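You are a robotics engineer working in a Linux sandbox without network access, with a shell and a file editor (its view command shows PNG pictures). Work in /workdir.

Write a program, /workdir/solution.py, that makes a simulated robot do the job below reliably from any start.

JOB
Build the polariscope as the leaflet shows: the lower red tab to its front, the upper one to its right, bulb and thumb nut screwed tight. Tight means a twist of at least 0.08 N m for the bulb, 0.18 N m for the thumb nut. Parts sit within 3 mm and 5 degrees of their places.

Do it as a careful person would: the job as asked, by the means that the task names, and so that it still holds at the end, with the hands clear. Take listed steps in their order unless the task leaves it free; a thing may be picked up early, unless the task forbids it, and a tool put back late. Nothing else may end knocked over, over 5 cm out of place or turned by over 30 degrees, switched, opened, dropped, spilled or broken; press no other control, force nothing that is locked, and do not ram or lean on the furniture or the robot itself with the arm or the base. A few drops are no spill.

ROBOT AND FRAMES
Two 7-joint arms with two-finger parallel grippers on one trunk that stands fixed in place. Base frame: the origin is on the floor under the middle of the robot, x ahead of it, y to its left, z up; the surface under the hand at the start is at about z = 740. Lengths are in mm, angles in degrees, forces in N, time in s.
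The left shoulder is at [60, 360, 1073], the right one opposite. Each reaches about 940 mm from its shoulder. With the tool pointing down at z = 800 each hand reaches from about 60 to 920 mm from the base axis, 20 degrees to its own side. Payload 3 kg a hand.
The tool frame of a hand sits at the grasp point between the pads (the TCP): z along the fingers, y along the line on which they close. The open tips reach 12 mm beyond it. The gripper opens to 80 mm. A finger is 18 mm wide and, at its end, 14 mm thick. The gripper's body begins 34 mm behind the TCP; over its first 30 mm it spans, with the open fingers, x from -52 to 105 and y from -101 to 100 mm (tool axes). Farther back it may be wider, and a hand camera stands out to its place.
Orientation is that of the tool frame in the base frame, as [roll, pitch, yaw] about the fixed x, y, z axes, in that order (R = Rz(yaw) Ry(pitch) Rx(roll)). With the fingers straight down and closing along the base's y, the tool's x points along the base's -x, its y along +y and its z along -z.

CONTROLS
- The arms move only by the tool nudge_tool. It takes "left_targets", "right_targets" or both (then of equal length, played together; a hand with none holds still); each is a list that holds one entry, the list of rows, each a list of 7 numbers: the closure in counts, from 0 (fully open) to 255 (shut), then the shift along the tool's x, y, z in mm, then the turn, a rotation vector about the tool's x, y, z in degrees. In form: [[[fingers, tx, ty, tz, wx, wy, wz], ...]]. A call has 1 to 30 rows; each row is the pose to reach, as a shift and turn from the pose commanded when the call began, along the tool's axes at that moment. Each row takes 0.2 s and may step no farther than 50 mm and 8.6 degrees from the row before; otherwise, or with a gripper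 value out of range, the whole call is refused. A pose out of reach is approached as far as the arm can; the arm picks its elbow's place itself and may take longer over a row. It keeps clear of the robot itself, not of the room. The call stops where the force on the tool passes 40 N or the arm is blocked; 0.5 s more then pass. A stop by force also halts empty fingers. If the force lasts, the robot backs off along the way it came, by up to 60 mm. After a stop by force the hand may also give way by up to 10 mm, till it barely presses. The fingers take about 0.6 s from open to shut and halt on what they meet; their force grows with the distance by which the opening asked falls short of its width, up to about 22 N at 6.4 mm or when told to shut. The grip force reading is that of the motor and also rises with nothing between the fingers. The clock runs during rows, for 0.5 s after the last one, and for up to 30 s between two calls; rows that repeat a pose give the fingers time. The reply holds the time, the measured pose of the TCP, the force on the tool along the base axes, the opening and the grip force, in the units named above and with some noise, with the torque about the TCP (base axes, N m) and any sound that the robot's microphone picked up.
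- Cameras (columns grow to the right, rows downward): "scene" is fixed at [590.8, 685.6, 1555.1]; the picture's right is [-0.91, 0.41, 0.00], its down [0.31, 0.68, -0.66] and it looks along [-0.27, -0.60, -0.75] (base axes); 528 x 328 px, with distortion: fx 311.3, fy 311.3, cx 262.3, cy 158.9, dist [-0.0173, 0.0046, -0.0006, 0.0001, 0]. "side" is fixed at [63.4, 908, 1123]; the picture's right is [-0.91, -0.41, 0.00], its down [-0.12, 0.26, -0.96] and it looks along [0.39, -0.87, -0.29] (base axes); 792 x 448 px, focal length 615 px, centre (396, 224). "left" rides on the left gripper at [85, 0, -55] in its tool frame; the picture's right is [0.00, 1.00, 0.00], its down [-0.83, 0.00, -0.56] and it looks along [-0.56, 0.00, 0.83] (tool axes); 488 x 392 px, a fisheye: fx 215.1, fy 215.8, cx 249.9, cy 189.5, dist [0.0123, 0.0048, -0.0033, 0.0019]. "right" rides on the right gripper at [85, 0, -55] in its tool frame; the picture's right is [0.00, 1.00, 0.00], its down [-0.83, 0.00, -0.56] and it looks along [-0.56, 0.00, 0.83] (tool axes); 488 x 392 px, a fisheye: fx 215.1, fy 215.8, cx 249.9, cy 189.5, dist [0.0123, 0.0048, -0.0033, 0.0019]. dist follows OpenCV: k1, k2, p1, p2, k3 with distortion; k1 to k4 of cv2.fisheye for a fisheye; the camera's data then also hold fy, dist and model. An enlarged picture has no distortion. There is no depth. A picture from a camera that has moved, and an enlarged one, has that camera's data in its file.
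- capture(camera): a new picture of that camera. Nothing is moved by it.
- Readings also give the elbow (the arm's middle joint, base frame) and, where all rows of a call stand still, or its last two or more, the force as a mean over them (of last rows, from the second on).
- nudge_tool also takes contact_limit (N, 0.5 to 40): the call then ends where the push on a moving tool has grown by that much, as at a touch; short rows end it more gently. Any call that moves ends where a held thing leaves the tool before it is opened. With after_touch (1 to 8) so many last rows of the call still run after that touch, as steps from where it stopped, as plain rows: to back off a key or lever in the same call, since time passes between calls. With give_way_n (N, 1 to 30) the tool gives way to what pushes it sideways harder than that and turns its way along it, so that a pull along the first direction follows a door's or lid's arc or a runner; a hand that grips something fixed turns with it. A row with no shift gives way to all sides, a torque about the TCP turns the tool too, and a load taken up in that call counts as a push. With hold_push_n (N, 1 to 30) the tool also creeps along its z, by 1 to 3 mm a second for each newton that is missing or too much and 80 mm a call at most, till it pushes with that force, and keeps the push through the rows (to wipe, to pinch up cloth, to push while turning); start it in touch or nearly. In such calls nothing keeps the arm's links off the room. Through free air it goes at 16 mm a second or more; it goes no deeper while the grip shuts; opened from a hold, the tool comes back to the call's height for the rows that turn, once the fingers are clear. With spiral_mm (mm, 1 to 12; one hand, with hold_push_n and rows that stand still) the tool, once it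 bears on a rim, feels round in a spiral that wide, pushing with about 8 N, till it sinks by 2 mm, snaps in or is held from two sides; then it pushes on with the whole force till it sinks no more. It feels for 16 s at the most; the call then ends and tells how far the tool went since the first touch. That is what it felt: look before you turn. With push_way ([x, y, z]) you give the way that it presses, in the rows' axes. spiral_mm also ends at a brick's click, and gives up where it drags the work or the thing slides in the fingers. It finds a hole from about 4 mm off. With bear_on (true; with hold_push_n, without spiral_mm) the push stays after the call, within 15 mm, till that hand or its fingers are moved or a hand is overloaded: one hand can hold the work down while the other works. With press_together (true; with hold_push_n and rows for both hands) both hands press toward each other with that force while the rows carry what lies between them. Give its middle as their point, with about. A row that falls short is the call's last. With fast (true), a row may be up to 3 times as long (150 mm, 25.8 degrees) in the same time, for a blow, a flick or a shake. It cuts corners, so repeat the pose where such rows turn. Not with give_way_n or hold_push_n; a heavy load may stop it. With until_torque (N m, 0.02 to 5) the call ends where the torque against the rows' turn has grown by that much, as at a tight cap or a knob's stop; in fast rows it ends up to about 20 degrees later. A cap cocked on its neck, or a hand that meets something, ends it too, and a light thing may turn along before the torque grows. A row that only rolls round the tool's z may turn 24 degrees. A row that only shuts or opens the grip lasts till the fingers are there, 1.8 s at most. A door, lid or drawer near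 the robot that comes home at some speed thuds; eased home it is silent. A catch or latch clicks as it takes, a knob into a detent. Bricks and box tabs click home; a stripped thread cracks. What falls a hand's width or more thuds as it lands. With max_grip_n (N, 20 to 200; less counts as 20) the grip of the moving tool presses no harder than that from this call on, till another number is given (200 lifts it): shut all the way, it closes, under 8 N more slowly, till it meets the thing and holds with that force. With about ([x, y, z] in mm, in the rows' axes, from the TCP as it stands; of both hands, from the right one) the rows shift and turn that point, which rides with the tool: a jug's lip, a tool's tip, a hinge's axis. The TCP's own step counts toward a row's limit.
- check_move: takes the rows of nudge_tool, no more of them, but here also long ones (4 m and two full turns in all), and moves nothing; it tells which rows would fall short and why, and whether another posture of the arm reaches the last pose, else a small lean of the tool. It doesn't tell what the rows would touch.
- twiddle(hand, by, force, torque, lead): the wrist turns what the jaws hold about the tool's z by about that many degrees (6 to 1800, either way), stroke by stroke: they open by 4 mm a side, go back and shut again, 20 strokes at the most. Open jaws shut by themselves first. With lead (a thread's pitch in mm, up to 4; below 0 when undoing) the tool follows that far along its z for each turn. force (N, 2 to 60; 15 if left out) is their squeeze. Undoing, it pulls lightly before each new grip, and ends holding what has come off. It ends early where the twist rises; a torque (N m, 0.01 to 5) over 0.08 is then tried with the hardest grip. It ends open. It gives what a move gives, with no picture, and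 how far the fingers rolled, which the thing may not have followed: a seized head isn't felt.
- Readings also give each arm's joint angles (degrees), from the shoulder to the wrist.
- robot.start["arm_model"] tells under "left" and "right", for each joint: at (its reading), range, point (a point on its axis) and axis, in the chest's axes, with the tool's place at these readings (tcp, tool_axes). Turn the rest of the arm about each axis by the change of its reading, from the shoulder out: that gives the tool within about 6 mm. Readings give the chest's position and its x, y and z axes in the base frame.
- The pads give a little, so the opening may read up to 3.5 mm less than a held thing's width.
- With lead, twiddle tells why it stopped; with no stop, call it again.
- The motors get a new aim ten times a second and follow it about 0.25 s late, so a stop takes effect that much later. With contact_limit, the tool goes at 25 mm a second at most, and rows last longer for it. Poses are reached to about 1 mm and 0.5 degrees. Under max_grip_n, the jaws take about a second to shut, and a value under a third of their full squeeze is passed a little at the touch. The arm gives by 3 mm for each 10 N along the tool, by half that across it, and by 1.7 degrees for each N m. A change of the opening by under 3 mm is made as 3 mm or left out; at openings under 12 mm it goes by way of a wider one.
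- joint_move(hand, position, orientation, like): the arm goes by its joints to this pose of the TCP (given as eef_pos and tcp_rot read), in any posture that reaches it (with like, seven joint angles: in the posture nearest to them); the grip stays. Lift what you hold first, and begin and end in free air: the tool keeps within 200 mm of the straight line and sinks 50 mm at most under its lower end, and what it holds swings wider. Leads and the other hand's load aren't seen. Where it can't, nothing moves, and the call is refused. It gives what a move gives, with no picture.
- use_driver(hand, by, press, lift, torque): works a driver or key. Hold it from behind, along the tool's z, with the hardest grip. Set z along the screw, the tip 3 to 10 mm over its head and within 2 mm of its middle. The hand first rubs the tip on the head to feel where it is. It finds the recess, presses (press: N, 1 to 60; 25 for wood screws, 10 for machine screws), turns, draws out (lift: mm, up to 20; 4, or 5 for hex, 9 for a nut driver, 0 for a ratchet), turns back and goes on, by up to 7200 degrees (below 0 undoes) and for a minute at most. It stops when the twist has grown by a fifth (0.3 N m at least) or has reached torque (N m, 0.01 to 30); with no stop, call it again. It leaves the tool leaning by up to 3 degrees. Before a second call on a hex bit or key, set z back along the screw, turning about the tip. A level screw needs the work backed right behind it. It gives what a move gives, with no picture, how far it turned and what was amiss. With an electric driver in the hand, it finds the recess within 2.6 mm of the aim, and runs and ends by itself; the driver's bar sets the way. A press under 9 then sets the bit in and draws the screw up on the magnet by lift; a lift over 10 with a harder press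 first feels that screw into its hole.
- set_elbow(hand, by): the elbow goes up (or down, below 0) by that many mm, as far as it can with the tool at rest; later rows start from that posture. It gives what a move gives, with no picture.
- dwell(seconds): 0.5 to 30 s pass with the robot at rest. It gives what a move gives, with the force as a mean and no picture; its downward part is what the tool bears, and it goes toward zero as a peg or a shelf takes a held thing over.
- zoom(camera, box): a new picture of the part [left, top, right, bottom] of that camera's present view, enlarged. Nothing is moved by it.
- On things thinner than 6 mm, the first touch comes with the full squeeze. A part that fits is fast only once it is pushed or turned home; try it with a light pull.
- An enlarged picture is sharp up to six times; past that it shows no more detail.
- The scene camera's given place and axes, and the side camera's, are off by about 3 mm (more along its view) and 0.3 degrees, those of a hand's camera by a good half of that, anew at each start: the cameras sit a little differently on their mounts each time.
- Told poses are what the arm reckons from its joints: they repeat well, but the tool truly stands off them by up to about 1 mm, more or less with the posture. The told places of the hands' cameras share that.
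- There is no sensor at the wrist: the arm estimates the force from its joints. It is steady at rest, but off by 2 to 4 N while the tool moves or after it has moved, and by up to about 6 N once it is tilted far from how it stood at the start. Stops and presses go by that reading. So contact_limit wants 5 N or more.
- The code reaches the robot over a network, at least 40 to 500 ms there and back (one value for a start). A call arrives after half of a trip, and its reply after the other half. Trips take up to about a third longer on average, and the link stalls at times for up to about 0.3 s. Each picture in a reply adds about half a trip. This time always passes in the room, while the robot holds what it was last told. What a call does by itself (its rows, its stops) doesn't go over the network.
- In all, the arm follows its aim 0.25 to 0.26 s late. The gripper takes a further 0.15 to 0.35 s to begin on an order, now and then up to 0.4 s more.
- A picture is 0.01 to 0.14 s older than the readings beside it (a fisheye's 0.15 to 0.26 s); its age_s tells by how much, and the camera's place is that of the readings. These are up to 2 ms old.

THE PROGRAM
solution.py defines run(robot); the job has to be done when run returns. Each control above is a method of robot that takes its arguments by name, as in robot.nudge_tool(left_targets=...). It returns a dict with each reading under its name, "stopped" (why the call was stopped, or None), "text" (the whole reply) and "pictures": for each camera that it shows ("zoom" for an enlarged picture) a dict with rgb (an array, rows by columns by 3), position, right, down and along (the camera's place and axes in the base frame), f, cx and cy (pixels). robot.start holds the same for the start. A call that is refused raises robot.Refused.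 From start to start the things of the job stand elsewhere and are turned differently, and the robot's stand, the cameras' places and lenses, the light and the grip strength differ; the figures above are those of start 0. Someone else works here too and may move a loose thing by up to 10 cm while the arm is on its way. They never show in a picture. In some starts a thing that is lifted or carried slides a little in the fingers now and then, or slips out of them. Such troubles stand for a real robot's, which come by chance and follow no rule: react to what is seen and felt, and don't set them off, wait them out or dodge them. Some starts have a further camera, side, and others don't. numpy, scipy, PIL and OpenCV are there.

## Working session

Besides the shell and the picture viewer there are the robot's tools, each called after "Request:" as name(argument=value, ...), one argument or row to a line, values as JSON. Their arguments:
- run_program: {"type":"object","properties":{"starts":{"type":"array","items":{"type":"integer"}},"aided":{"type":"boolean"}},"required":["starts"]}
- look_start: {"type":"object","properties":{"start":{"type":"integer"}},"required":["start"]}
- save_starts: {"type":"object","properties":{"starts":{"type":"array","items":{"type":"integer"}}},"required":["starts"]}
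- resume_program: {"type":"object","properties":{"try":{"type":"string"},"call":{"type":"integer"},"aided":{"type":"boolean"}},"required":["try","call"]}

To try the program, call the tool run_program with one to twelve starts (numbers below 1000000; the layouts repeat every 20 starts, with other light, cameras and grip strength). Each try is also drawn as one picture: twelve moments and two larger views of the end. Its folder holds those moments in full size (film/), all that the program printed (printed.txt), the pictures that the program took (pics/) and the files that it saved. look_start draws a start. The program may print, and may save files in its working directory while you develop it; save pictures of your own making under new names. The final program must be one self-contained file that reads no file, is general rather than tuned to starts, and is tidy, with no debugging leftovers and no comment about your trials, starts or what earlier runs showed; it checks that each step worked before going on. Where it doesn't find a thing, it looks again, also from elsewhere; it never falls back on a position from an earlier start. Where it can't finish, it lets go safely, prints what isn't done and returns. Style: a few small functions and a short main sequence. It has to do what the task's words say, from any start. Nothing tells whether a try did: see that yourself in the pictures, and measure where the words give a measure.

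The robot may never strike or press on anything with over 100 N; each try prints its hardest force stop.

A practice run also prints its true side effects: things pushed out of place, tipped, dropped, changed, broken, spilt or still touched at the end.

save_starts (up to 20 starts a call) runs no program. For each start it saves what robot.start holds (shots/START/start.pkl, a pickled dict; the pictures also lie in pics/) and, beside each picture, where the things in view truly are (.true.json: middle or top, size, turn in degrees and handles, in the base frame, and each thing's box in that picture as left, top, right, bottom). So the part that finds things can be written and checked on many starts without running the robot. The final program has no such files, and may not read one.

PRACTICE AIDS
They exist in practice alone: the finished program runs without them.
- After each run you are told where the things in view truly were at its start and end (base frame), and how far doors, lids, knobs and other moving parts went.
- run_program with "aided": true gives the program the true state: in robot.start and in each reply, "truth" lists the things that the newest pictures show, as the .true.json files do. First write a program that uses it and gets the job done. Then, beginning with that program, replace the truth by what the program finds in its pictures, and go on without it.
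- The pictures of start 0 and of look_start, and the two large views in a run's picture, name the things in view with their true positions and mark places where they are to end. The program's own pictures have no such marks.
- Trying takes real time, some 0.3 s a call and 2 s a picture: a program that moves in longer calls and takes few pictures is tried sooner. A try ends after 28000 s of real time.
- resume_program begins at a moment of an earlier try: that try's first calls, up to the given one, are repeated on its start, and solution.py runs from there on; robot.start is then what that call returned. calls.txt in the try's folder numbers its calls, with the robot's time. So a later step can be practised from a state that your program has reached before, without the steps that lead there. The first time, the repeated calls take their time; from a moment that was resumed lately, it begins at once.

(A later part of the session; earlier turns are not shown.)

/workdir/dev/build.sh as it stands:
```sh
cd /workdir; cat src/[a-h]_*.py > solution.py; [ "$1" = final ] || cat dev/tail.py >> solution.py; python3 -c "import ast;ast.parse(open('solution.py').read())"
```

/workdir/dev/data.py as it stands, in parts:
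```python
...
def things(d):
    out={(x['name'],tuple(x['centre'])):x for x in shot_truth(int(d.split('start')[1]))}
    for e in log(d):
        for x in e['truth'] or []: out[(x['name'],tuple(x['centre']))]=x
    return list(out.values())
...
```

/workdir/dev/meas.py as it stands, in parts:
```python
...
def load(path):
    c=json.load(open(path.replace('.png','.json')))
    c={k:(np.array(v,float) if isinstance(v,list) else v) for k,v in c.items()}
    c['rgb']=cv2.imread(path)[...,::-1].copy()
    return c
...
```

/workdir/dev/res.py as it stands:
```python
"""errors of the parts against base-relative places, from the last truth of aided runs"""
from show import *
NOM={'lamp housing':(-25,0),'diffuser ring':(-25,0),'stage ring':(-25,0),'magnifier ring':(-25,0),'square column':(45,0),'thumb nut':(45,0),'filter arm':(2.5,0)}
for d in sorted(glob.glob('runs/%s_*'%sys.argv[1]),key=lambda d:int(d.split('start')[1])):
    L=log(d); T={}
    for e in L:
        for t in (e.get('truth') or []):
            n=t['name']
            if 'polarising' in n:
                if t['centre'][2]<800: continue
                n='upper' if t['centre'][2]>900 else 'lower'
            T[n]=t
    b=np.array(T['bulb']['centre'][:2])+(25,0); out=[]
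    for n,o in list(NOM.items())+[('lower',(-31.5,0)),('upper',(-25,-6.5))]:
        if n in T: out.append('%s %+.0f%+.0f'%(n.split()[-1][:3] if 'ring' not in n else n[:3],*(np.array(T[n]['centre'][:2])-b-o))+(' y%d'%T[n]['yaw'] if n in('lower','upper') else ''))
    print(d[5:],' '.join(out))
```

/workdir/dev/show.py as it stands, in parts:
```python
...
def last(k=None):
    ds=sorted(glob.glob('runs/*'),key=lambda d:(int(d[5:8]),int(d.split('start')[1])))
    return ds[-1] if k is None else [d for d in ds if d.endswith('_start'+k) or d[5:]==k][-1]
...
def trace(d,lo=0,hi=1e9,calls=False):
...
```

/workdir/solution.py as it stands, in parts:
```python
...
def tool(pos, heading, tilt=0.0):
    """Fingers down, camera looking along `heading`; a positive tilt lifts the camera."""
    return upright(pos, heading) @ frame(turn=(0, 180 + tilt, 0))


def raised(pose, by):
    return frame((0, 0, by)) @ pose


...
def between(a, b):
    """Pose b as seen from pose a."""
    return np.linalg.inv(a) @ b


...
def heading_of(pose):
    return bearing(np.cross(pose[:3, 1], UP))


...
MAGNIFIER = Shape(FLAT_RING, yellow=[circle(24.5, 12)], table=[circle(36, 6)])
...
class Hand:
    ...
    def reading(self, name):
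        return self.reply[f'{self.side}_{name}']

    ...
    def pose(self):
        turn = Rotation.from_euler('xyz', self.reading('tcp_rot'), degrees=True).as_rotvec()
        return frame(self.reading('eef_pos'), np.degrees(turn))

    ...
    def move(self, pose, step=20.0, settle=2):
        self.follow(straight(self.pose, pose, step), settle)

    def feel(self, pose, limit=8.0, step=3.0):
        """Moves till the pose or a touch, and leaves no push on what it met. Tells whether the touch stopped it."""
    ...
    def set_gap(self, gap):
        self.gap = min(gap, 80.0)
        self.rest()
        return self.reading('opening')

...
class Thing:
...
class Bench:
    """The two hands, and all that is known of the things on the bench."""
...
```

```bash
cd /workdir && python3 - <<'EOF'
import sys; sys.path.insert(0,'dev')
from show import *
for s in ('22','26'):
    L=log(last(s)); T=[e['n'] for e in L if e['kind']=='trouble' and e['name']=='install']
    for n in T:
        print('--',s,n); trace(last(s),n-4,n,True)
        print([e['reply']['stopped'] for e in L if e['kind']=='call' and e['n']==n])
EOF
python3 dev/res.py 031
```

```text
-- 22 277
   #273 l 6  [352.4, -26.7, 789.6] F [0.1, 1.0, -0.5] Tz 0.06 o 71.6 
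   #274 l 13 {'contact_limit': 8.0} [352.1, -26.8, 753.8] F [-1.5, 0.1, 1.5] Tz -0.11 o 71.6 
   #275 l 2  [352.0, -26.7, 753.8] F [-1.4, 0.1, 1.6] Tz -0.09 o 57.2 
   #276 l 5  [351.7, -27.3, 779.0] F [-0.3, 0.2, -1.5] Tz -0.06 o 57.2 
   #277 l 17  [352.0, -26.6, 875.8] F [-0.5, -0.7, -0.6] Tz 0.03 o 0.0 stopped in row 3 (left hand): the held thing left the tool; the comman
  TROUBLE it slipped out of the fingers
['stopped in row 3 (left hand): the held thing left the tool; the commanded pose is now the measured one']
-- 22 295
   #291 l 6  [351.4, -26.1, 788.7] F [-0.4, 0.3, 0.6] Tz 0.07 o 72.8 
   #292 l 13 {'contact_limit': 8.0} [351.3, -26.3, 754.0] F [-0.2, -0.6, 1.6] Tz -0.04 o 72.8 
   #293 l 2  [351.3, -26.2, 754.0] F [0.0, -0.9, 1.8] Tz -0.03 o 57.0 
   #294 l 5  [351.1, -25.2, 779.1] F [0.1, -0.4, -1.6] Tz -0.11 o 56.4 
   #295 l 17  [380.3, -30.3, 958.7] F [-0.9, 1.5, -0.6] Tz 0.0 o 17.2 stopped in row 6 (left hand): the held thing left the tool; the comman
  TROUBLE it slipped out of the fingers
['stopped in row 6 (left hand): the held thing left the tool; the commanded pose is now the measured one']
-- 26 257
  f111 #253 MAGNIFIER s0.93 d[ 0.5  0.7 -0.6] r[ 0. -0.  0.] err[ 0.8  0.7 -0.6]
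   #254 r 7  [735.1, -252.8, 789.6] F [0.3, 0.2, -0.7] Tz 0.08 o 72.7 
   #255 r 13 {'contact_limit': 8.0} [734.9, -252.1, 753.9] F [0.4, 0.5, 0.9] Tz 0.14 o 72.7 
   #256 r 2  [734.9, -252.0, 754.0] F [0.4, 0.6, 1.1] Tz 0.14 o 57.6 
   #257 r 5  [734.9, -251.9, 779.1] F [0.2, 0.3, -0.5] Tz -0.07 o 47.5 stopped in row 5 (right hand): the held thing left the tool; the comma
  TROUBLE it slipped out of the fingers
['stopped in row 5 (right hand): the held thing left the tool; the commanded pose is now the measured one']
031_start1 hou +0-1 dif +0+0 sta +0-1 mag -1+0 col -1+0 nut -2+0 arm -2+0 low +0+0 y-91 upp -1-0 y0
031_start20 hou -1+0 dif +0+0 sta +0+0 mag -1+1 col -1+0 nut -2+0 arm -2+0 low +0+1 y-91 upp -1+0 y0
031_start22 hou +0+0 dif +0-1 sta +0-1 mag -1+0 col -1+0 nut -2+0 arm -2-1 low +0-1 y-91 upp -2+0 y-1
031_start26 hou -1+0 dif -1+0 sta -1-1 mag -2+0 col -1+0 nut -2+0 arm -2+0 low -0+0 y-90 upp -2-0 y-2
031_start27 hou -1+0 dif -2+1 sta -1+0 mag -1+0 col -1+0 nut -2+0 arm -2+0 low -0+0 y-90 upp -1+0 y0
031_start30 hou -1-1 dif -1+0 sta +0+0 mag -2+1 col -1+0 nut -2+0 arm -2+0 low -0+0 y-88 upp -2+0 y-2
031_start37 hou +0+0 dif +0-1 sta +0-1 mag -1+0 col -1+0 nut -2+0 arm -2+0 low +0-1 y-90 upp +0+0 y0
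031_start39 hou +0+1 dif +0+0 sta +1+0 mag -1+0 col -1+0 nut -2+0 arm -2+0 low +0+0 y-90 upp -1-0 y-2
```

```bash
cd /workdir && cat > /tmp/exp.py <<'EOF'

import pickle
def _start(robot):
    a=robot.capture(camera='left'); b=robot.capture(camera='right'); r=robot.dwell(seconds=0.5)
    r=dict(r); r['pictures']={'left':a['pictures']['left'],'right':b['pictures']['right']}
    robot.start=r
def run(robot):
    _start(robot)
    L=pickle.load(open('/workdir/runs/031_start27/log.pkl','rb')); F=[e for e in L if e['kind']=='fit']
    bench=Bench(robot)
    for h,c in zip(bench.hands,F): h.mount=between(c['after'],c['camera'])
    hand=bench.hands[1]; part=Thing('magnifier',MAGNIFIER,[e for e in F if e['shape']=='MAGNIFIER'][0]['after']); bench.things.append(part)
    hd=heading_of(hand.pose)
    for z in (13,15,17,18.5,20,21.5):
        g=tool((*part.pose[:2,3],740+z-.5),hd); hand.gap=73; hand.move(raised(g,30)); hand.feel(g); z0=hand.pose[2,3]; o=[hand.set_gap(0)]
        for up in (25,200,25): hand.move(raised(g,up),6 if up==25 and len(o)==1 else 40); o.append(hand.reading('opening'))
        hand.feel(raised(g,.5)); print(z,z0-740,o,hand.pose[2,3]-z0,hand.reading('grip_force')); hand.set_gap(73)
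EOF
sh dev/build.sh final; cat /tmp/exp.py >> solution.py; python3 dev/show.py c 27 243 253 | cut -c1-120
```

```text
runs/031_start27
   #243 r 2  [594.8, 19.5, 941.8] F [0.9, 1.7, 1.1] Tz -0.05 o 72.2 
   #244 r 8  [616.0, -1.5, 996.1] F [0.4, 0.7, -0.1] Tz 0.02 o 72.2 
  f110 #245 FILTER s0.82 d[-0.6  0.2 -0.4] r[ 0.5 -0.1 -0.3] err[ 0.  -0.5 -0.9]
#245 t567 install magnifier
   #246 r 22  [702.1, -400.8, 809.9] F [-0.3, 0.6, -0.6] Tz 0.05 o 72.2 
  f111 #247 MAGNIFIER s0.92 d[ 1.5  0.4 -0.9] r[0. 0. 0.] err[-0.1  0.4 -0.9]
   #248 r 6  [675.1, -400.5, 789.4] F [1.1, 1.4, 0.2] Tz 0.11 o 72.2 
   #249 r 13 {'contact_limit': 8.0} [674.5, -400.9, 754.7] F [1.0, 2.0, 0.1] Tz 0.06 o 72.2 
   #250 r 2  [674.6, -400.9, 754.6] F [0.8, 2.1, 0.2] Tz 0.06 o 57.4 
   #251 r 5  [674.6, -400.6, 778.6] F [0.7, 0.6, -2.4] Tz 0.11 o 57.4 
   #252 r 22  [620.5, 35.0, 999.3] F [1.7, 1.1, -1.4] Tz -0.05 o 57.4 
  f113 #253 FILTER s0.77 d[-0.2  0.4 -1.6] r[0.1 0.  0.1] err[-0.1 -0.2 -0.6]
```

```bash
cd /workdir && cat /tmp/exp.py && wc -l src/*.py solution.py && ls runs | tail -12
```

```text
import pickle
def _start(robot):
    a=robot.capture(camera='left'); b=robot.capture(camera='right'); r=robot.dwell(seconds=0.5)
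    r=dict(r); r['pictures']={'left':a['pictures']['left'],'right':b['pictures']['right']}
    robot.start=r
def run(robot):
    _start(robot)
    L=pickle.load(open('/workdir/runs/031_start27/log.pkl','rb')); F=[e for e in L if e['kind']=='fit']
    bench=Bench(robot)
    for h,c in zip(bench.hands,F): h.mount=between(c['after'],c['camera'])
    hand=bench.hands[1]; part=Thing('magnifier',MAGNIFIER,[e for e in F if e['shape']=='MAGNIFIER'][0]['after']); bench.things.append(part)
    hd=heading_of(hand.pose)
    for z in (13,15,17,18.5,20,21.5):
        g=tool((*part.pose[:2,3],740+z-.5),hd); hand.gap=73; hand.move(raised(g,30)); hand.feel(g); z0=hand.pose[2,3]; o=[hand.set_gap(0)]
        for up in (25,200,25): hand.move(raised(g,up),6 if up==25 and len(o)==1 else 40); o.append(hand.reading('opening'))
        hand.feel(raised(g,.5)); print(z,z0-740,o,hand.pose[2,3]-z0,hand.reading('grip_force')); hand.set_gap(73)
    86 src/a_geom.py
   223 src/b_shapes.py
   207 src/c_vision.py
   175 src/d_hand.py
   195 src/e_bench.py
   536 src/f_job.py
  1439 solution.py
  2861 total
028_start4
028_start5
029_start1
030_start1
031_start1
031_start20
031_start22
031_start26
031_start27
031_start30
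031_start37
031_start39
```

Request:
resume_program(
  try="031_start27",
  call=247,
)

```text
start 27: the program ran to its end; ended at 671 s after 51 calls; force stops 0; side effects: none; picture: runs/032_start27/film.png
truly, at the start (base frame, mm): lamp housing middle [439.0, -50.0, 771.0], turned -48.0 degrees; diffuser ring middle [679.0, 177.0, 749.0], turned 159.0 degrees; polarising filter middle [447.0, 180.0, 749.0], turned -164.0 degrees; stage ring middle [438.0, 356.0, 746.0], turned -101.0 degrees; conoscope rod middle [698.0, -267.0, 779.0], turned -79.0 degrees; square column middle [675.0, -144.0, 833.0], turned -79.0 degrees; filter arm middle [659.0, 454.0, 753.0], turned 58.0 degrees; polarising filter middle [516.0, -191.0, 749.0], turned 142.0 degrees; magnifier ring middle [675.0, -401.0, 746.0], turned 43.0 degrees; bulb middle [687.0, -208.0, 772.0], turned -79.0 degrees; thumb nut middle [512.0, -354.0, 748.0], turned 1.0 degrees; polariscope base middle [620.0, 20.0, 775.0], turned -90.0 degrees; parts rack middle [687.0, -208.0, 750.0], turned -79.0 degrees
truly, at the end (base frame, mm): lamp housing middle [594.0, 20.0, 805.0], turned -93.0 degrees; diffuser ring middle [593.0, 21.0, 839.0], turned 144.0 degrees; polarising filter middle [588.0, 20.0, 851.0], turned -90.0 degrees; stage ring middle [594.0, 20.0, 861.0], turned -131.0 degrees; conoscope rod middle [557.0, -23.0, 807.0], turned 15.0 degrees; square column middle [664.0, 20.0, 861.0], turned -90.0 degrees; filter arm middle [621.0, 20.0, 929.0], turned -90.0 degrees; polarising filter middle [594.0, 14.0, 936.0], turned 0.0 degrees; magnifier ring middle [676.0, -401.0, 746.0], turned 44.0 degrees; bulb middle [595.0, 20.0, 801.0], turned -10.0 degrees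; thumb nut middle [663.0, 20.0, 950.0], turned -154.0 degrees; parts rack middle [687.0, -208.0, 750.0], turned -79.0 degrees; wipe box middle [960.0, -500.0, 770.0], turned -94.0 degrees; polariscope base middle [620.0, 20.0, 775.0], turned -90.0 degrees
13 13.100000000000023 [57.4, 57.4, 57.4, 57.4] 0.0 23.1
15 14.299999999999955 [57.4, 57.4, 57.4, 57.4] 0.5 22.8
17 16.299999999999955 [57.4, 57.4, 57.4, 57.4] 0.6000000000000227 23.0
18.5 18.600000000000023 [56.8, 56.8, 56.8, 56.8] 0.39999999999997726 23.0
20 19.899999999999977 [56.8, 56.8, 56.8, 56.8] 0.8000000000000682 23.3
21.5 21.799999999999955 [56.8, 56.8, 56.8, 56.8] 0.40000000000009095 23.0
```

```bash
cd /workdir && cat src/a_geom.py src/b_shapes.py src/c_vision.py
```

```text
"""Builds the polariscope from its loose parts, by the two hand cameras and by touch.

Lengths are in mm and angles in degrees. A pose is a 4 x 4 matrix in the robot's base frame;
a part's own frame has its origin under the middle of its foot.
"""
from contextlib import suppress
from functools import lru_cache
from itertools import takewhile
from operator import itemgetter

import cv2
import numpy as np
from scipy.ndimage import binary_closing, binary_opening, label
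from scipy.spatial import Delaunay
from scipy.spatial.transform import Rotation

TABLE = 740.0
UP = np.array([0.0, 0.0, 1.0])
first = itemgetter(0)


class Trouble(Exception):
    """A step did not work; the text says what was seen or felt."""


class Lost(Trouble):
    """A thing is no longer where it was thought to be."""


# ---------------------------------------------------------------- geometry

def frame(pos=(0, 0, 0), turn=(0, 0, 0)):
    pose = np.eye(4)
    pose[:3, :3] = Rotation.from_rotvec(np.radians(turn)).as_matrix()
    pose[:3, 3] = pos
    return pose


def upright(pos=(0, 0, 0), yaw=0.0):
    return frame(pos, (0, 0, yaw))


def tool(pos, heading, tilt=0.0):
    """Fingers down, camera looking along `heading`; a positive tilt lifts the camera."""
    return upright(pos, heading) @ frame(turn=(0, 180 + tilt, 0))


def raised(pose, by):
    return frame((0, 0, by)) @ pose


def apply(pose, points):
    return np.asarray(points, float) @ pose[:3, :3].T + pose[:3, 3]


def between(a, b):
    """Pose b as seen from pose a."""
    return np.linalg.inv(a) @ b


def turn_of(pose):
    return np.degrees(Rotation.from_matrix(pose[:3, :3]).as_rotvec())


def bearing(v):
    return np.degrees(np.arctan2(v[1], v[0]))


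def angle(a, b):
    return np.degrees(np.arccos(np.clip(unit(a) @ unit(b), -1, 1)))


def heading_of(pose):
    return bearing(np.cross(pose[:3, 1], UP))


def tilt_of(pose):
    return angle(pose[:3, 2], -UP)


def wrap(degrees):
    return (degrees + 180) % 360 - 180


def unit(v):
    return v / (np.linalg.norm(v, axis=-1, keepdims=True) + 1e-12)


# ---------------------------------------------------------------- shapes

def circle(radius, z, at=(0, 0), count=16):
    a = np.linspace(0, 2 * np.pi, count, endpoint=False)
    return np.c_[at[0] + radius * np.cos(a), at[1] + radius * np.sin(a), np.full(count, z)]


def line(a, b, count=8):
    return np.linspace(a, b, 2 * count + 1)[1::2]


def lattice(*axes):
    return np.stack(np.meshgrid(*axes, indexing='ij'), -1).reshape(-1, len(axes))


def straight_edge(a, b):
    """Points along an edge, each with the edge's direction."""
    way = np.subtract(b, a, dtype=float)
    points = line(a + 0.08 * way, b - 0.08 * way, int(np.clip(np.linalg.norm(way) / 1.5, 3, 20)))
    return np.c_[points, np.tile(unit(way), (len(points), 1))]


class Solid:
    """A round or square upright body. `half` is its half width at the foot and `taper` how much
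    less that is at the top. `shows` names the edges that a picture can be matched with, and `lines`
    and `under` are the half widths of further outlines on its top and on its foot."""

    def __init__(self, half, z0, z1, at=(0, 0), taper=0.0, lines=(), under=(), square=False, shows='foot sides top'):
        self.half, self.at = np.ones(2) * half, np.array(at, float)
        self.z0, self.z1, self.taper = z0, z1, taper
        self.lines, self.under, self.square, self.shows = lines, under, square, shows

    def contains(self, points, margin=-0.25):
        z = points[..., 2]
        half = self.half - (self.taper * (z - self.z0) / (self.z1 - self.z0))[..., None] + margin
        off = np.abs(points[..., :2] - self.at)
        within = (off < half).all(-1) if self.square else np.hypot(off[..., 0], off[..., 1]) < half[..., 0]
        return within & (z > self.z0 - margin) & (z < self.z1 + margin)

    def corners(self, half, z):
        return np.c_[self.at + np.array([(1, 1), (-1, 1), (-1, -1), (1, -1)]) * half, np.full(4, z)]

    def outline(self, half, z):
        if self.square:
            corners = self.corners(half, z)
            return np.vstack([straight_edge(corners[i - 1], corners[i]) for i in range(4)])
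        points = circle(np.max(half), z, self.at, int(24 + 2 * np.max(half)))
        return np.c_[points, unit(np.cross(UP, points - [*self.at, z]))]

    def edges(self, eye):
        """The edges that could show from `eye`, the two sides of a round body among them."""
        top = self.half - self.taper
        if self.square:
            sides = zip(self.corners(self.half, self.z0), self.corners(top, self.z1))
        else:
            to_eye = eye[:2] - self.at
            radius = self.half[0] - self.taper * (eye[2] - self.z0) / (self.z1 - self.z0)
            swing = np.arccos(np.clip(radius / (np.linalg.norm(to_eye) + 1e-9), -1, 1))
            ways = [np.array([np.cos(a), np.sin(a)]) for a in np.radians(bearing(to_eye)) + np.array([swing, -swing])]
            sides = [(np.r_[self.at + self.half * w, self.z0], np.r_[self.at + top * w, self.z1]) for w in ways]
        found = [straight_edge(a, b) for a, b in sides if 'sides' in self.shows]
        found += [self.outline(self.half, self.z0)] * ('foot' in self.shows)
        found += [self.outline(top, self.z1)] * ('top' in self.shows)
        found += [self.outline(half, self.z0) for half in self.under]
        return found + [self.outline(half, self.z1) for half in self.lines]

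    def skin(self, step):
        """Points that cover the surface."""
        found = []
        heights = np.linspace(self.z0, self.z1, int((self.z1 - self.z0) / step) + 2)
        for z in heights:
            half = self.half - self.taper * (z - self.z0) / (self.z1 - self.z0)
            flat = lattice(*[np.linspace(-h, h, int(2 * h / step) + 2) for h in half])
            reach = (np.abs(flat) / half).max(1, keepdims=True)
            if not self.square:
                flat = unit(flat) * reach * half
            if self.z0 < z < self.z1:
                flat = flat[reach[:, 0] > 0.999]
            found.append(np.c_[flat + self.at, np.full(len(flat), z)])
        return np.vstack(found)


def block(half, z0, z1, **more):
    return Solid(half, z0, z1, square=True, **more)


class Ball(Solid):
    def __init__(self, radius, z):
        super().__init__(radius, z - radius, z + radius)
        self.centre = z * UP

    def contains(self, points, margin=-0.25):
        return np.linalg.norm(points - self.centre, axis=-1) < self.half[0] + margin

    def edges(self, eye):
        towards = unit(eye - self.centre)
        across = unit(np.cross(towards, UP))
        spokes = circle(1, 0, count=40)[:, :2] @ [across, np.cross(towards, across)]
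        return [np.c_[self.centre + self.half[0] * spokes, np.cross(towards, spokes)]]


class Shape:
    """Solids, and marks: points by the colour that they show from above. The shape looks the
    same every `period` degrees about its axis; 0 stands for a round one."""

    def __init__(self, solids, period=0, step=2.0, **marks):
        self.solids, self.period = solids, period
        self.marks = {colour: np.vstack(points) for colour, points in marks.items()}
        self.skin = np.vstack([solid.skin(step) for solid in solids])
        self.lie = np.eye(4)                                           # its pose over a spot of the table
        self.flip = frame(self.skin[:, 2].max() * UP, (180, 0, 0))     # the same, upside down

    def lying(self, middle, height, **marks):
        """The shape on its side, with the point `middle` of its axis `height` over the spot."""
        shape = Shape(self.solids, 360, **marks)
        shape.lie = frame((-middle, 0, height), (0, 90, 0))
        return shape

    def edges(self, eye):
        return np.vstack([edge for solid in self.solids for edge in solid.edges(eye)])

    def contains(self, points):
        return np.any([solid.contains(points) for solid in self.solids], 0)


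def ring(height=12.0, at=(0, 0)):
    """A ring with the spigot that centres the next one."""
    return [Solid(29, 0, height, at, under=[26]), Solid(24.4, height, height + 4.3, at),
            Solid(24.4, height + 4.3, height + 5.5, at, taper=1.2, lines=[20], shows='top')]


def border(half, z, count=5):
    corners = block(half, z, z + 1).corners(half, z)
    return np.vstack([line(corners[i - 1], corners[i], count) for i in range(4)])


def beside(*spots):
    """Points to both sides of a lying thing, each given by its distance from the axis and its place along it."""
    return [(0, side, z) for y, z in spots for side in {y, -y}]


LAMP_AXIS, ROD_HOLDER, COLUMN_SOCKET = (-25, 0), (-62, -43), (45, 0)
FLAT_RING = [Solid(29, 0, 12, lines=[20], under=[26])]

BASE = Shape([block((78, 58), 0, 34, shows=''),
              Solid(24.4, 34, 38.3, LAMP_AXIS),
              Solid(24.4, 38.3, 39.5, LAMP_AXIS, taper=1.15, lines=[19.85], shows='top'),
              Solid(12.1, 39.5, 48, LAMP_AXIS, lines=[8.6]), Solid(10.5, 34, 50, ROD_HOLDER, lines=[7.5]),
              block(16, 34, 70, at=COLUMN_SOCKET, lines=[10.4])], 360,
             dark=[border((70, 50), 30), circle(16, 36, LAMP_AXIS, 6)], table=[border((92, 72), 17)],
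             pale=[circle(21.5, 39.5, LAMP_AXIS, 10), circle(10.3, 48, LAMP_AXIS, 8)])
RACK = Shape([block((30, 95), 0, 21)], 180,
             wood=[border((24, 89), 20, 6)], table=[border((40, 105), 10, 6)])
BULB = Shape([Solid(5.5, 0, 2, taper=-1.5, shows='foot'), Solid(7, 2, 18, shows='sides'),
              Solid(7, 18, 26, taper=-6, shows='sides'), Solid(13, 26, 44, shows='sides'),
              Solid(13, 44, 50, taper=3, shows='sides top'), Solid(10, 50, 52, taper=6, shows='')],
             white=[circle(8, 32, count=4), circle(8, 46, count=4), line((0, 0, 24), (0, 0, 48), 4)])
HOUSING = Shape(ring(56), teal=[circle(26, 56), circle(22, 61)], table=[circle(37, 58)])
DIFFUSER = Shape(ring(), pale=[circle(25, 12), circle(12, 17, count=12)], table=[circle(37, 8)])
FILTER = Shape(ring() + [block((6.5, 6), 2, 10, at=(35.5, 0))], 360,
               dark=[circle(25, 12)], red=[circle(2.5, 10, (36, 0), 8)], table=[circle(37, 8)[2:-1]])
STAGE = Shape(FLAT_RING, pale=[circle(24.5, 12)], glass=[circle(14, 10, count=12)], table=[circle(36, 6)])
MAGNIFIER = Shape(FLAT_RING, yellow=[circle(24.5, 12)], table=[circle(36, 6)])
ROD = Shape([Solid(6, 0, 46), Solid(2.5, 46, 52, shows=''), Ball(7, 59)],
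            yellow=[line((0, 0, 18), (0, 0, 42))])
COLUMN = Shape([block(9, 0, 142), block(6, 142, 166), block(6, 166, 167, taper=1, shows='top'),
                Solid(3, 167, 172.5, shows='sides'),
                Solid(3, 172.5, 174, taper=1, shows='top')], 90,
               grey=[border(7.5, 142, 1), border(4.5, 167, 1)])
ARM = Shape([block(14, 0, 26, lines=[6.25]), block((14.5, 12), 1, 11, at=(-28.5, 0))] + ring(at=(-70, 0)), 360,
            dark=[circle(24.5, 12, (-70, 0), 12), border(9, 22, 2), line((-15, 0, 12), (-42, 0, 12), 4)],
            table=[circle(6, 8, (-70, 0), 6), circle(37, 8, (-70, 0))[2:-1], circle(28, 13, count=8)[[0, 1, 2, 6, 7]],
                   [(-30, 21, 6), (-30, -21, 6)]])
NUT = Shape([Solid(7, 0, 4, under=[3.3], shows='foot'), Solid(12.95, 4, 15.5, shows='foot sides'),
             Solid(12.95, 15.5, 16, taper=0.8, lines=[3.3], shows='top')],
            dark=[circle(8, 12, count=8)], table=[circle(21, 8, count=12)])
LEAFLET = Shape([block((2, 212), 7 * k, 7 * k + 7, at=(4 * k - 95, 0), shows='') for k in range(39)], 360, 4.0,
                pale=[line((-92, -205, 8), (-92, 205, 8), 14), line((-92, 205, 8), (-50, 205, 82), 5),
                      line((-92, -205, 8), (-50, -205, 82), 5)],
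                table=[line((-108, -205, 0), (-108, 205, 0), 10), line((-100, 222, 0), (-85, 222, 0), 4),
                       line((-100, -222, 0), (-85, -222, 0), 4)])
LYING = {
    BULB: BULB.lying(37, 13, white=[BULB.marks['white']], grey=[line((0, 0, 2), (0, 0, 20), 5)],
                     table=beside((11, -2), (14, 6), (14, 14), (19, 28), (19, 40), (17, 52), (0, 60), (0, -7))),
    HOUSING: HOUSING.lying(28, 29, teal=beside(*lattice([0, 12, 24], [4, 28, 52])),
                           table=beside((36, 4), (36, 28), (36, 52), (0, -12), (18, -10), (18, 70), (0, 72))),
    ROD: ROD.lying(30, 6.5, yellow=[line((0, 0, 2), (0, 0, 44))],
                   table=beside((13, 8), (13, 24), (13, 40), (0, -7), (8, 49), (0, 74))),
    COLUMN: COLUMN.lying(80, 9, grey=beside(*lattice([4], range(5, 142, 15)), (0, 150), (0, 162)),
                         table=beside(*lattice([17], range(10, 142, 30)), (12, 152), (12, 165), (0, -10), (0, 183)))}
RACK_HOLES = {BULB: [0], ROD: [-60, 60], COLUMN: [65, -65]}
PLAINEST_FIRST = [BASE, LEAFLET, RACK, HOUSING, MAGNIFIER, STAGE, FILTER, ARM, DIFFUSER, NUT, COLUMN, BULB, ROD]


class Pads:
    """The outlines of the black finger pads, in the tool frame."""

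    def __init__(self, opening):
        corners = [((9, 1, 10), (9, 9, 10)), ((9, 9.3, -5), (9, 9.3, 10)),
                   ((-9, 1, -4.67), (-9, 8, -4.67)), ((9, 8.1, -5), (-9, 8.28, -4.67))]
        ends = [(np.array(pair) + (0, opening / 2, 0)) * (1, side, 1) for pair in corners for side in (1, -1)]
        self.outlines = np.vstack([straight_edge(*pair) for pair in ends])
        self.skin = self.outlines[:, :3]

    def edges(self, eye):
        return self.outlines

    def contains(self, points):
        return np.zeros(points.shape[:-1], bool)


def fingers(opening):
    """Tips and splayed shanks, in the tool frame."""
    steps = [(-5, 12, 7), (-13, -5, 11), (-21, -13, 16), (-34, -21, 20)]
    return Shape([block((9, 7), z0, z1, at=(0, side * (opening / 2 + middle)))
                  for z0, z1, middle in steps for side in (1, -1)], step=3.0)


PALM = Shape([block((24, 102), -50, -31), block((27, 102), -70, -50), block((32, 102), -100, -70),
              block((13, 20), -80, -39, at=(-41, 0)), block((21, 17), -84, -37, at=(92, 0)),
              block((22, 8), -100, -60, at=(52, 0)), Solid(47, -100, -92), block((47, 100), -145, -97)], step=6.0)


# ---------------------------------------------------------------- seeing

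def unblocked(eye, points, blockers):
    """Which of the points show from `eye` past these shapes, each given with its pose."""
    rays = points[:, None] + unit(eye - points)[:, None] * np.geomspace(0.6, 140, 56)[:, None]
    seen = np.ones(len(points), bool)
    for shape, pose in blockers:
        seen[seen] = ~shape.contains(apply(np.linalg.inv(pose), rays[seen])).any(1)
    return seen


class View:
    """A picture without distortion, the pose of its camera and what may block the sight."""

    def __init__(self, picture, camera, blockers=()):
        self.rgb, self.camera, self.blockers = picture['rgb'], camera, list(blockers)
        self.focal, self.centre = picture['f'], np.array([picture['cx'], picture['cy']])
        self.size = np.array(self.rgb.shape[1::-1])
        self.tones = cv2.GaussianBlur(16 * np.sqrt(self.rgb.astype(np.float32) + 8), (0, 0), 0.8)
        dx, dy = (cv2.Sobel(self.tones, -1, *order) / 8 for order in ((1, 0), (0, 1)))
        xx, xy, yy = (dx * dx).sum(-1), (dx * dy).sum(-1), (dy * dy).sum(-1)
        self.grain = cv2.GaussianBlur(np.dstack([xx - yy, 2 * xy]) / (xx + yy + 16)[..., None], (0, 0), 1.2)

    def project(self, points):
        local = (points - self.camera[:3, 3]) @ self.camera[:3, :3]
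        return self.centre + self.focal * local[..., :2] / np.maximum(local[..., 2:], 1)

    def shows(self, pixels, border=4):
        return ((pixels > border) & (pixels < self.size - 1 - border)).all(-1)

    def pick(self, image, points):
        """The values of an image of this view at these points; 0 outside the picture."""
        pixels = self.project(points)
        cells = np.clip(np.rint(pixels), 0, self.size - 1).astype(np.int32)
        values = image[cells[..., 1], cells[..., 0]]
        values[~self.shows(pixels, 0)] = 0
        return values

    def visible_edges(self, shape, pose):
        """Those edge points of the shape that show, and their normals in the picture."""
        edges = shape.edges(between(pose, self.camera)[:3, 3])
        points = apply(pose, edges[:, :3])
        pixels = self.project(points)
        normals = unit(self.project(apply(pose, edges[:, :3] + 0.1 * edges[:, 3:])) - pixels)[:, ::-1] * (1, -1)
        seen = self.shows(pixels) & unblocked(self.camera[:3, 3], points, [(shape, pose)] + self.blockers)
        return edges[seen, :3], normals[seen]

    def nearest_edges(self, pixels, normals, reach):
        """How far along each normal the picture has an edge, and how strong that is."""
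        steps = np.arange(-reach - 1, reach + 1.01, 0.5)
        across = pixels[:, None] + steps[:, None] * normals[:, None]
        sideways = (normals[:, ::-1] * (1, -1))[:, None]
        profile = np.mean([cv2.remap(self.tones, (across + k * sideways).astype(np.float32), None, cv2.INTER_LINEAR,
                                     borderMode=cv2.BORDER_REPLICATE) for k in (-2, -1, 0, 1, 2)], 0)
        slope = np.linalg.norm(profile[:, 2:] - profile[:, :-2], axis=-1)
        before, here, after = slope[:, :-2], slope[:, 1:-1], slope[:, 2:]
        merit = np.minimum(here, 20) * np.exp(-1.4 * (steps[2:-2] / reach) ** 2) * (here >= np.maximum(before, after))
        best = np.arange(len(pixels)), merit.argmax(1)
        shift = 0.25 * (before - after)[best] / np.minimum((before - 2 * here + after)[best], -1e-6)
        return steps[2:-2][best[1]] + np.clip(shift, -0.25, 0.25), here[best] * (merit[best] > 0)


def displaced(pivot, changes):
    """Motions by each change (a shift and a turn) in the frame of `pivot`."""
    motions = np.tile(np.eye(4), (len(changes), 1, 1))
    motions[:, :3, :3] = Rotation.from_rotvec(np.radians(changes[:, 3:])).as_matrix()
    motions[:, :3, 3] = changes[:, :3]
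    return pivot @ motions @ np.linalg.inv(pivot)


def placed(poses, points):
    return points @ poses[:, :3, :3].transpose(0, 2, 1) + poses[:, None, :3, 3]


def likely_changes(views, shape, pose, pivot, spread, count=3):
    """Of many random changes to the pose, a few distinct ones that lay its edges along the pictures'."""
    edges = [view.visible_edges(shape, pose) for view in views]
    draws = np.random.default_rng(0).normal(size=(2500, 6)) * np.linspace(0, 1.5, 2500)[:, None] ** 0.5
    poses = displaced(pivot, draws * spread) @ pose
    merit = np.zeros(len(draws))
    for view, (points, normals) in zip(views, edges):
        points, normals = points[::2], normals[::2]
        doubled = np.c_[normals[:, 0] ** 2 - normals[:, 1] ** 2, 2 * normals[:, 0] * normals[:, 1]]
        merit += (view.pick(view.grain, placed(poses, points)) * doubled).sum((1, 2))
    probes = views[0].project(placed(poses, shape.skin[::len(shape.skin) // 12 + 1]))
    chosen = []
    for _ in range(count):
        best = merit.argmax()
        chosen.append(draws[best] * spread)
        merit[np.linalg.norm(probes - probes[best], axis=-1).mean(1) < 3] = -np.inf
    return chosen


def refine(views, shape, pose, pivot, spread, change):
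    """Least squares on the edges. Gives the change to the pose and the share of edges found."""
    support = 0.0
    for reach in (5, 4, 3, 2, 2):
        poses = displaced(pivot, change + np.vstack([np.zeros(6), 0.01 * np.eye(6)])) @ pose
        if reach in (5, 3):
            edges = [view.visible_edges(shape, poses[0]) for view in views]
        rows = []
        for view, (points, normals) in zip(views, edges):
            if len(points):
                pixels = view.project(placed(poses, points))
                slopes = 100 * ((pixels[1:] - pixels[0]) * normals).sum(-1).T
                rows.append(np.c_[slopes, np.transpose(view.nearest_edges(pixels[0], normals, reach))])
        if sum(map(len, rows)) < 20:
            return change, 0.0
        rows = np.vstack(rows)
        slopes, gaps, strength = rows[:, :6], rows[:, 6], rows[:, 7]
        step = np.zeros(6)
        for _ in range(4):
            miss = gaps - slopes @ step
            weight = (strength > 2.5) * np.minimum(strength, 15) / 15 / (1 + (miss / (0.25 * reach)) ** 2)
            step = np.linalg.solve(slopes.T @ (slopes * weight[:, None]) + np.diag(PRIOR / spread ** 2),
                                   slopes.T @ (weight * gaps) - PRIOR * change / spread ** 2)
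        change = change + step
        support = np.mean(np.clip((strength - 1.5) / 3, 0, 1) * np.exp(-0.5 * ((gaps - slopes @ step) / 0.8) ** 2))
    return change, support


PRIOR = 2.0


def fit(views, shape, pose, spread, pivot=None):
    """The pose near `pose` at which the shape's edges match the pictures, and how well they do.
    `spread` is the doubt in shift and turn along the axes of `pivot`."""
    pivot = frame(pose[:3, 3]) if pivot is None else pivot
    spread = np.maximum(spread, 0.01)
    tries = [refine(views, shape, pose, pivot, spread, change)
             for change in likely_changes(views, shape, pose, pivot, spread)]
    change, support = max(tries, key=lambda t: t[1] - 0.002 * np.sum((t[0] / spread) ** 2))
    return displaced(pivot, change[None])[0] @ pose, support


COLOURS = {  # least and most brightness, redness and blueness, as log ratios to the table's
    'table': ((-0.8, -0.08, -0.06), (0.35, 0.10, 0.07)), 'dark': ((-3.0, 0.05, 0.05), (-0.05, 0.26, 0.25)),
    'pale': ((-0.2, 0.10, 0.02), (1.0, 0.27, 0.22)), 'glass': ((-0.6, -0.02, 0.045), (0.3, 0.13, 0.20)),
    'red': ((-2.0, 0.45, -0.15), (0.5, 3.0, 0.25)), 'teal': ((-1.5, -2.0, 0.03), (0.4, -0.08, 0.30)),
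    'wood': ((-0.9, 0.24, -0.30), (0.3, 0.60, 0.0)), 'yellow': ((-1.0, 0.12, -3.0), (1.0, 0.55, -0.2)),
    'grey': ((-3.0, 0.07, 0.03), (1.0, 0.27, 0.25)), 'white': ((-0.15, 0.13, 0.02), (1.0, 0.27, 0.16))}


def colour_maps(rgb):
    """For each colour, where the picture has it. The green table serves as the white card."""
    image = cv2.GaussianBlur(rgb.astype(np.float32), (0, 0), 0.7) + 10
    red, green, blue = image.transpose(2, 0, 1)
    table = (green > 1.08 * red) & (green > 1.04 * blue) & (red > 0.65 * green)
    red, green, blue = np.log(image / np.median(image[table], 0)).transpose(2, 0, 1)
    tint = np.dstack([green, red - green, blue - green])
    return {name: cv2.GaussianBlur(cv2.inRange(tint, *limits).astype(np.float32) / 255, (0, 0), 1.0)
            for name, limits in COLOURS.items()}


def likeness(view, shape, poses):
    """For each pose, how well the shape's marks show their colours."""
    rating = view.shows(view.project(poses[:, :3, 3])).astype(float)
    for colour, points in shape.marks.items():
        live = rating > 0.15
        rating[live] *= view.pick(view.colours[colour], placed(poses[live], points)).mean(1)
        rating[~live] = 0
    return rating ** (1 / len(shape.marks))


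def stances(spots):
    """Upright poses from rows of x, y, z and yaw."""
    return displaced(np.eye(4), np.c_[spots[:, :3], np.zeros((len(spots), 2)), spots[:, 3]])


def table_top(views):
    """The extent of the table top, and the points on it that something hides from one of the views, or rings round."""
    xs, ys = np.arange(180, 1000, 6.0), np.arange(-750, 750, 6.0)
    spots = lattice(xs, ys, [TABLE])
    bare = np.array([view.pick(view.colours['table'], spots + 5 * UP) > 0.6 for view in views])
    shown = np.array([view.shows(view.project(spots)) for view in views])
    covered = binary_closing((shown & ~bare).any(0).reshape(len(xs), len(ys)), iterations=4).ravel()
    patches = label(binary_opening(bare.any(0).reshape(len(xs), len(ys)), iterations=2))[0].ravel()
    extent = Delaunay(spots[patches == np.bincount(patches[patches > 0]).argmax(), :2][::7])
    return extent, spots[covered & (extent.find_simplex(spots[:, :2]) >= 0)]


def sightings(views, shape, spots, count=5):
    """Where on these spots the shape may be: a few poses, each with a rating up to 2."""
    def rate(rows):
        poses = stances(rows) @ shape.lie
        return np.array([likeness(view, shape, poses) for view in views])

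    period = shape.period
    yaws = np.arange(0, period or 1, 20.0)
    rows = np.c_[np.repeat(spots, len(yaws), 0), np.tile(yaws, len(spots))]
    merit = rate(rows).max(0)
    around = lattice([-4, -2, 0, 2, 4], [-4, -2, 0, 2, 4], [0], np.arange(-12, 13, 3) if period else [0])
    found = []
    for _ in range(count):
        best = rows[merit.argmax()]
        merit[np.linalg.norm(rows[:, :2] - best[:2], axis=1) < 15] = -1
        for _ in range(3):
            rating = rate(best + around)
            best = best + around[(rating.max(0) + 0.2 * rating.mean(0)).argmax()]
        rating = rate(best[None])[:, 0]
        pose, support = stances(best[None])[0] @ shape.lie, 0.6
        if shape is not LEAFLET:
            pose, support = fit([views[rating.argmax()]], shape, pose, (2, 2, 0, 0, 0, 4 * bool(period)), frame(best[:3]))
        found.append((pose, rating.max() + support))
    return found
```

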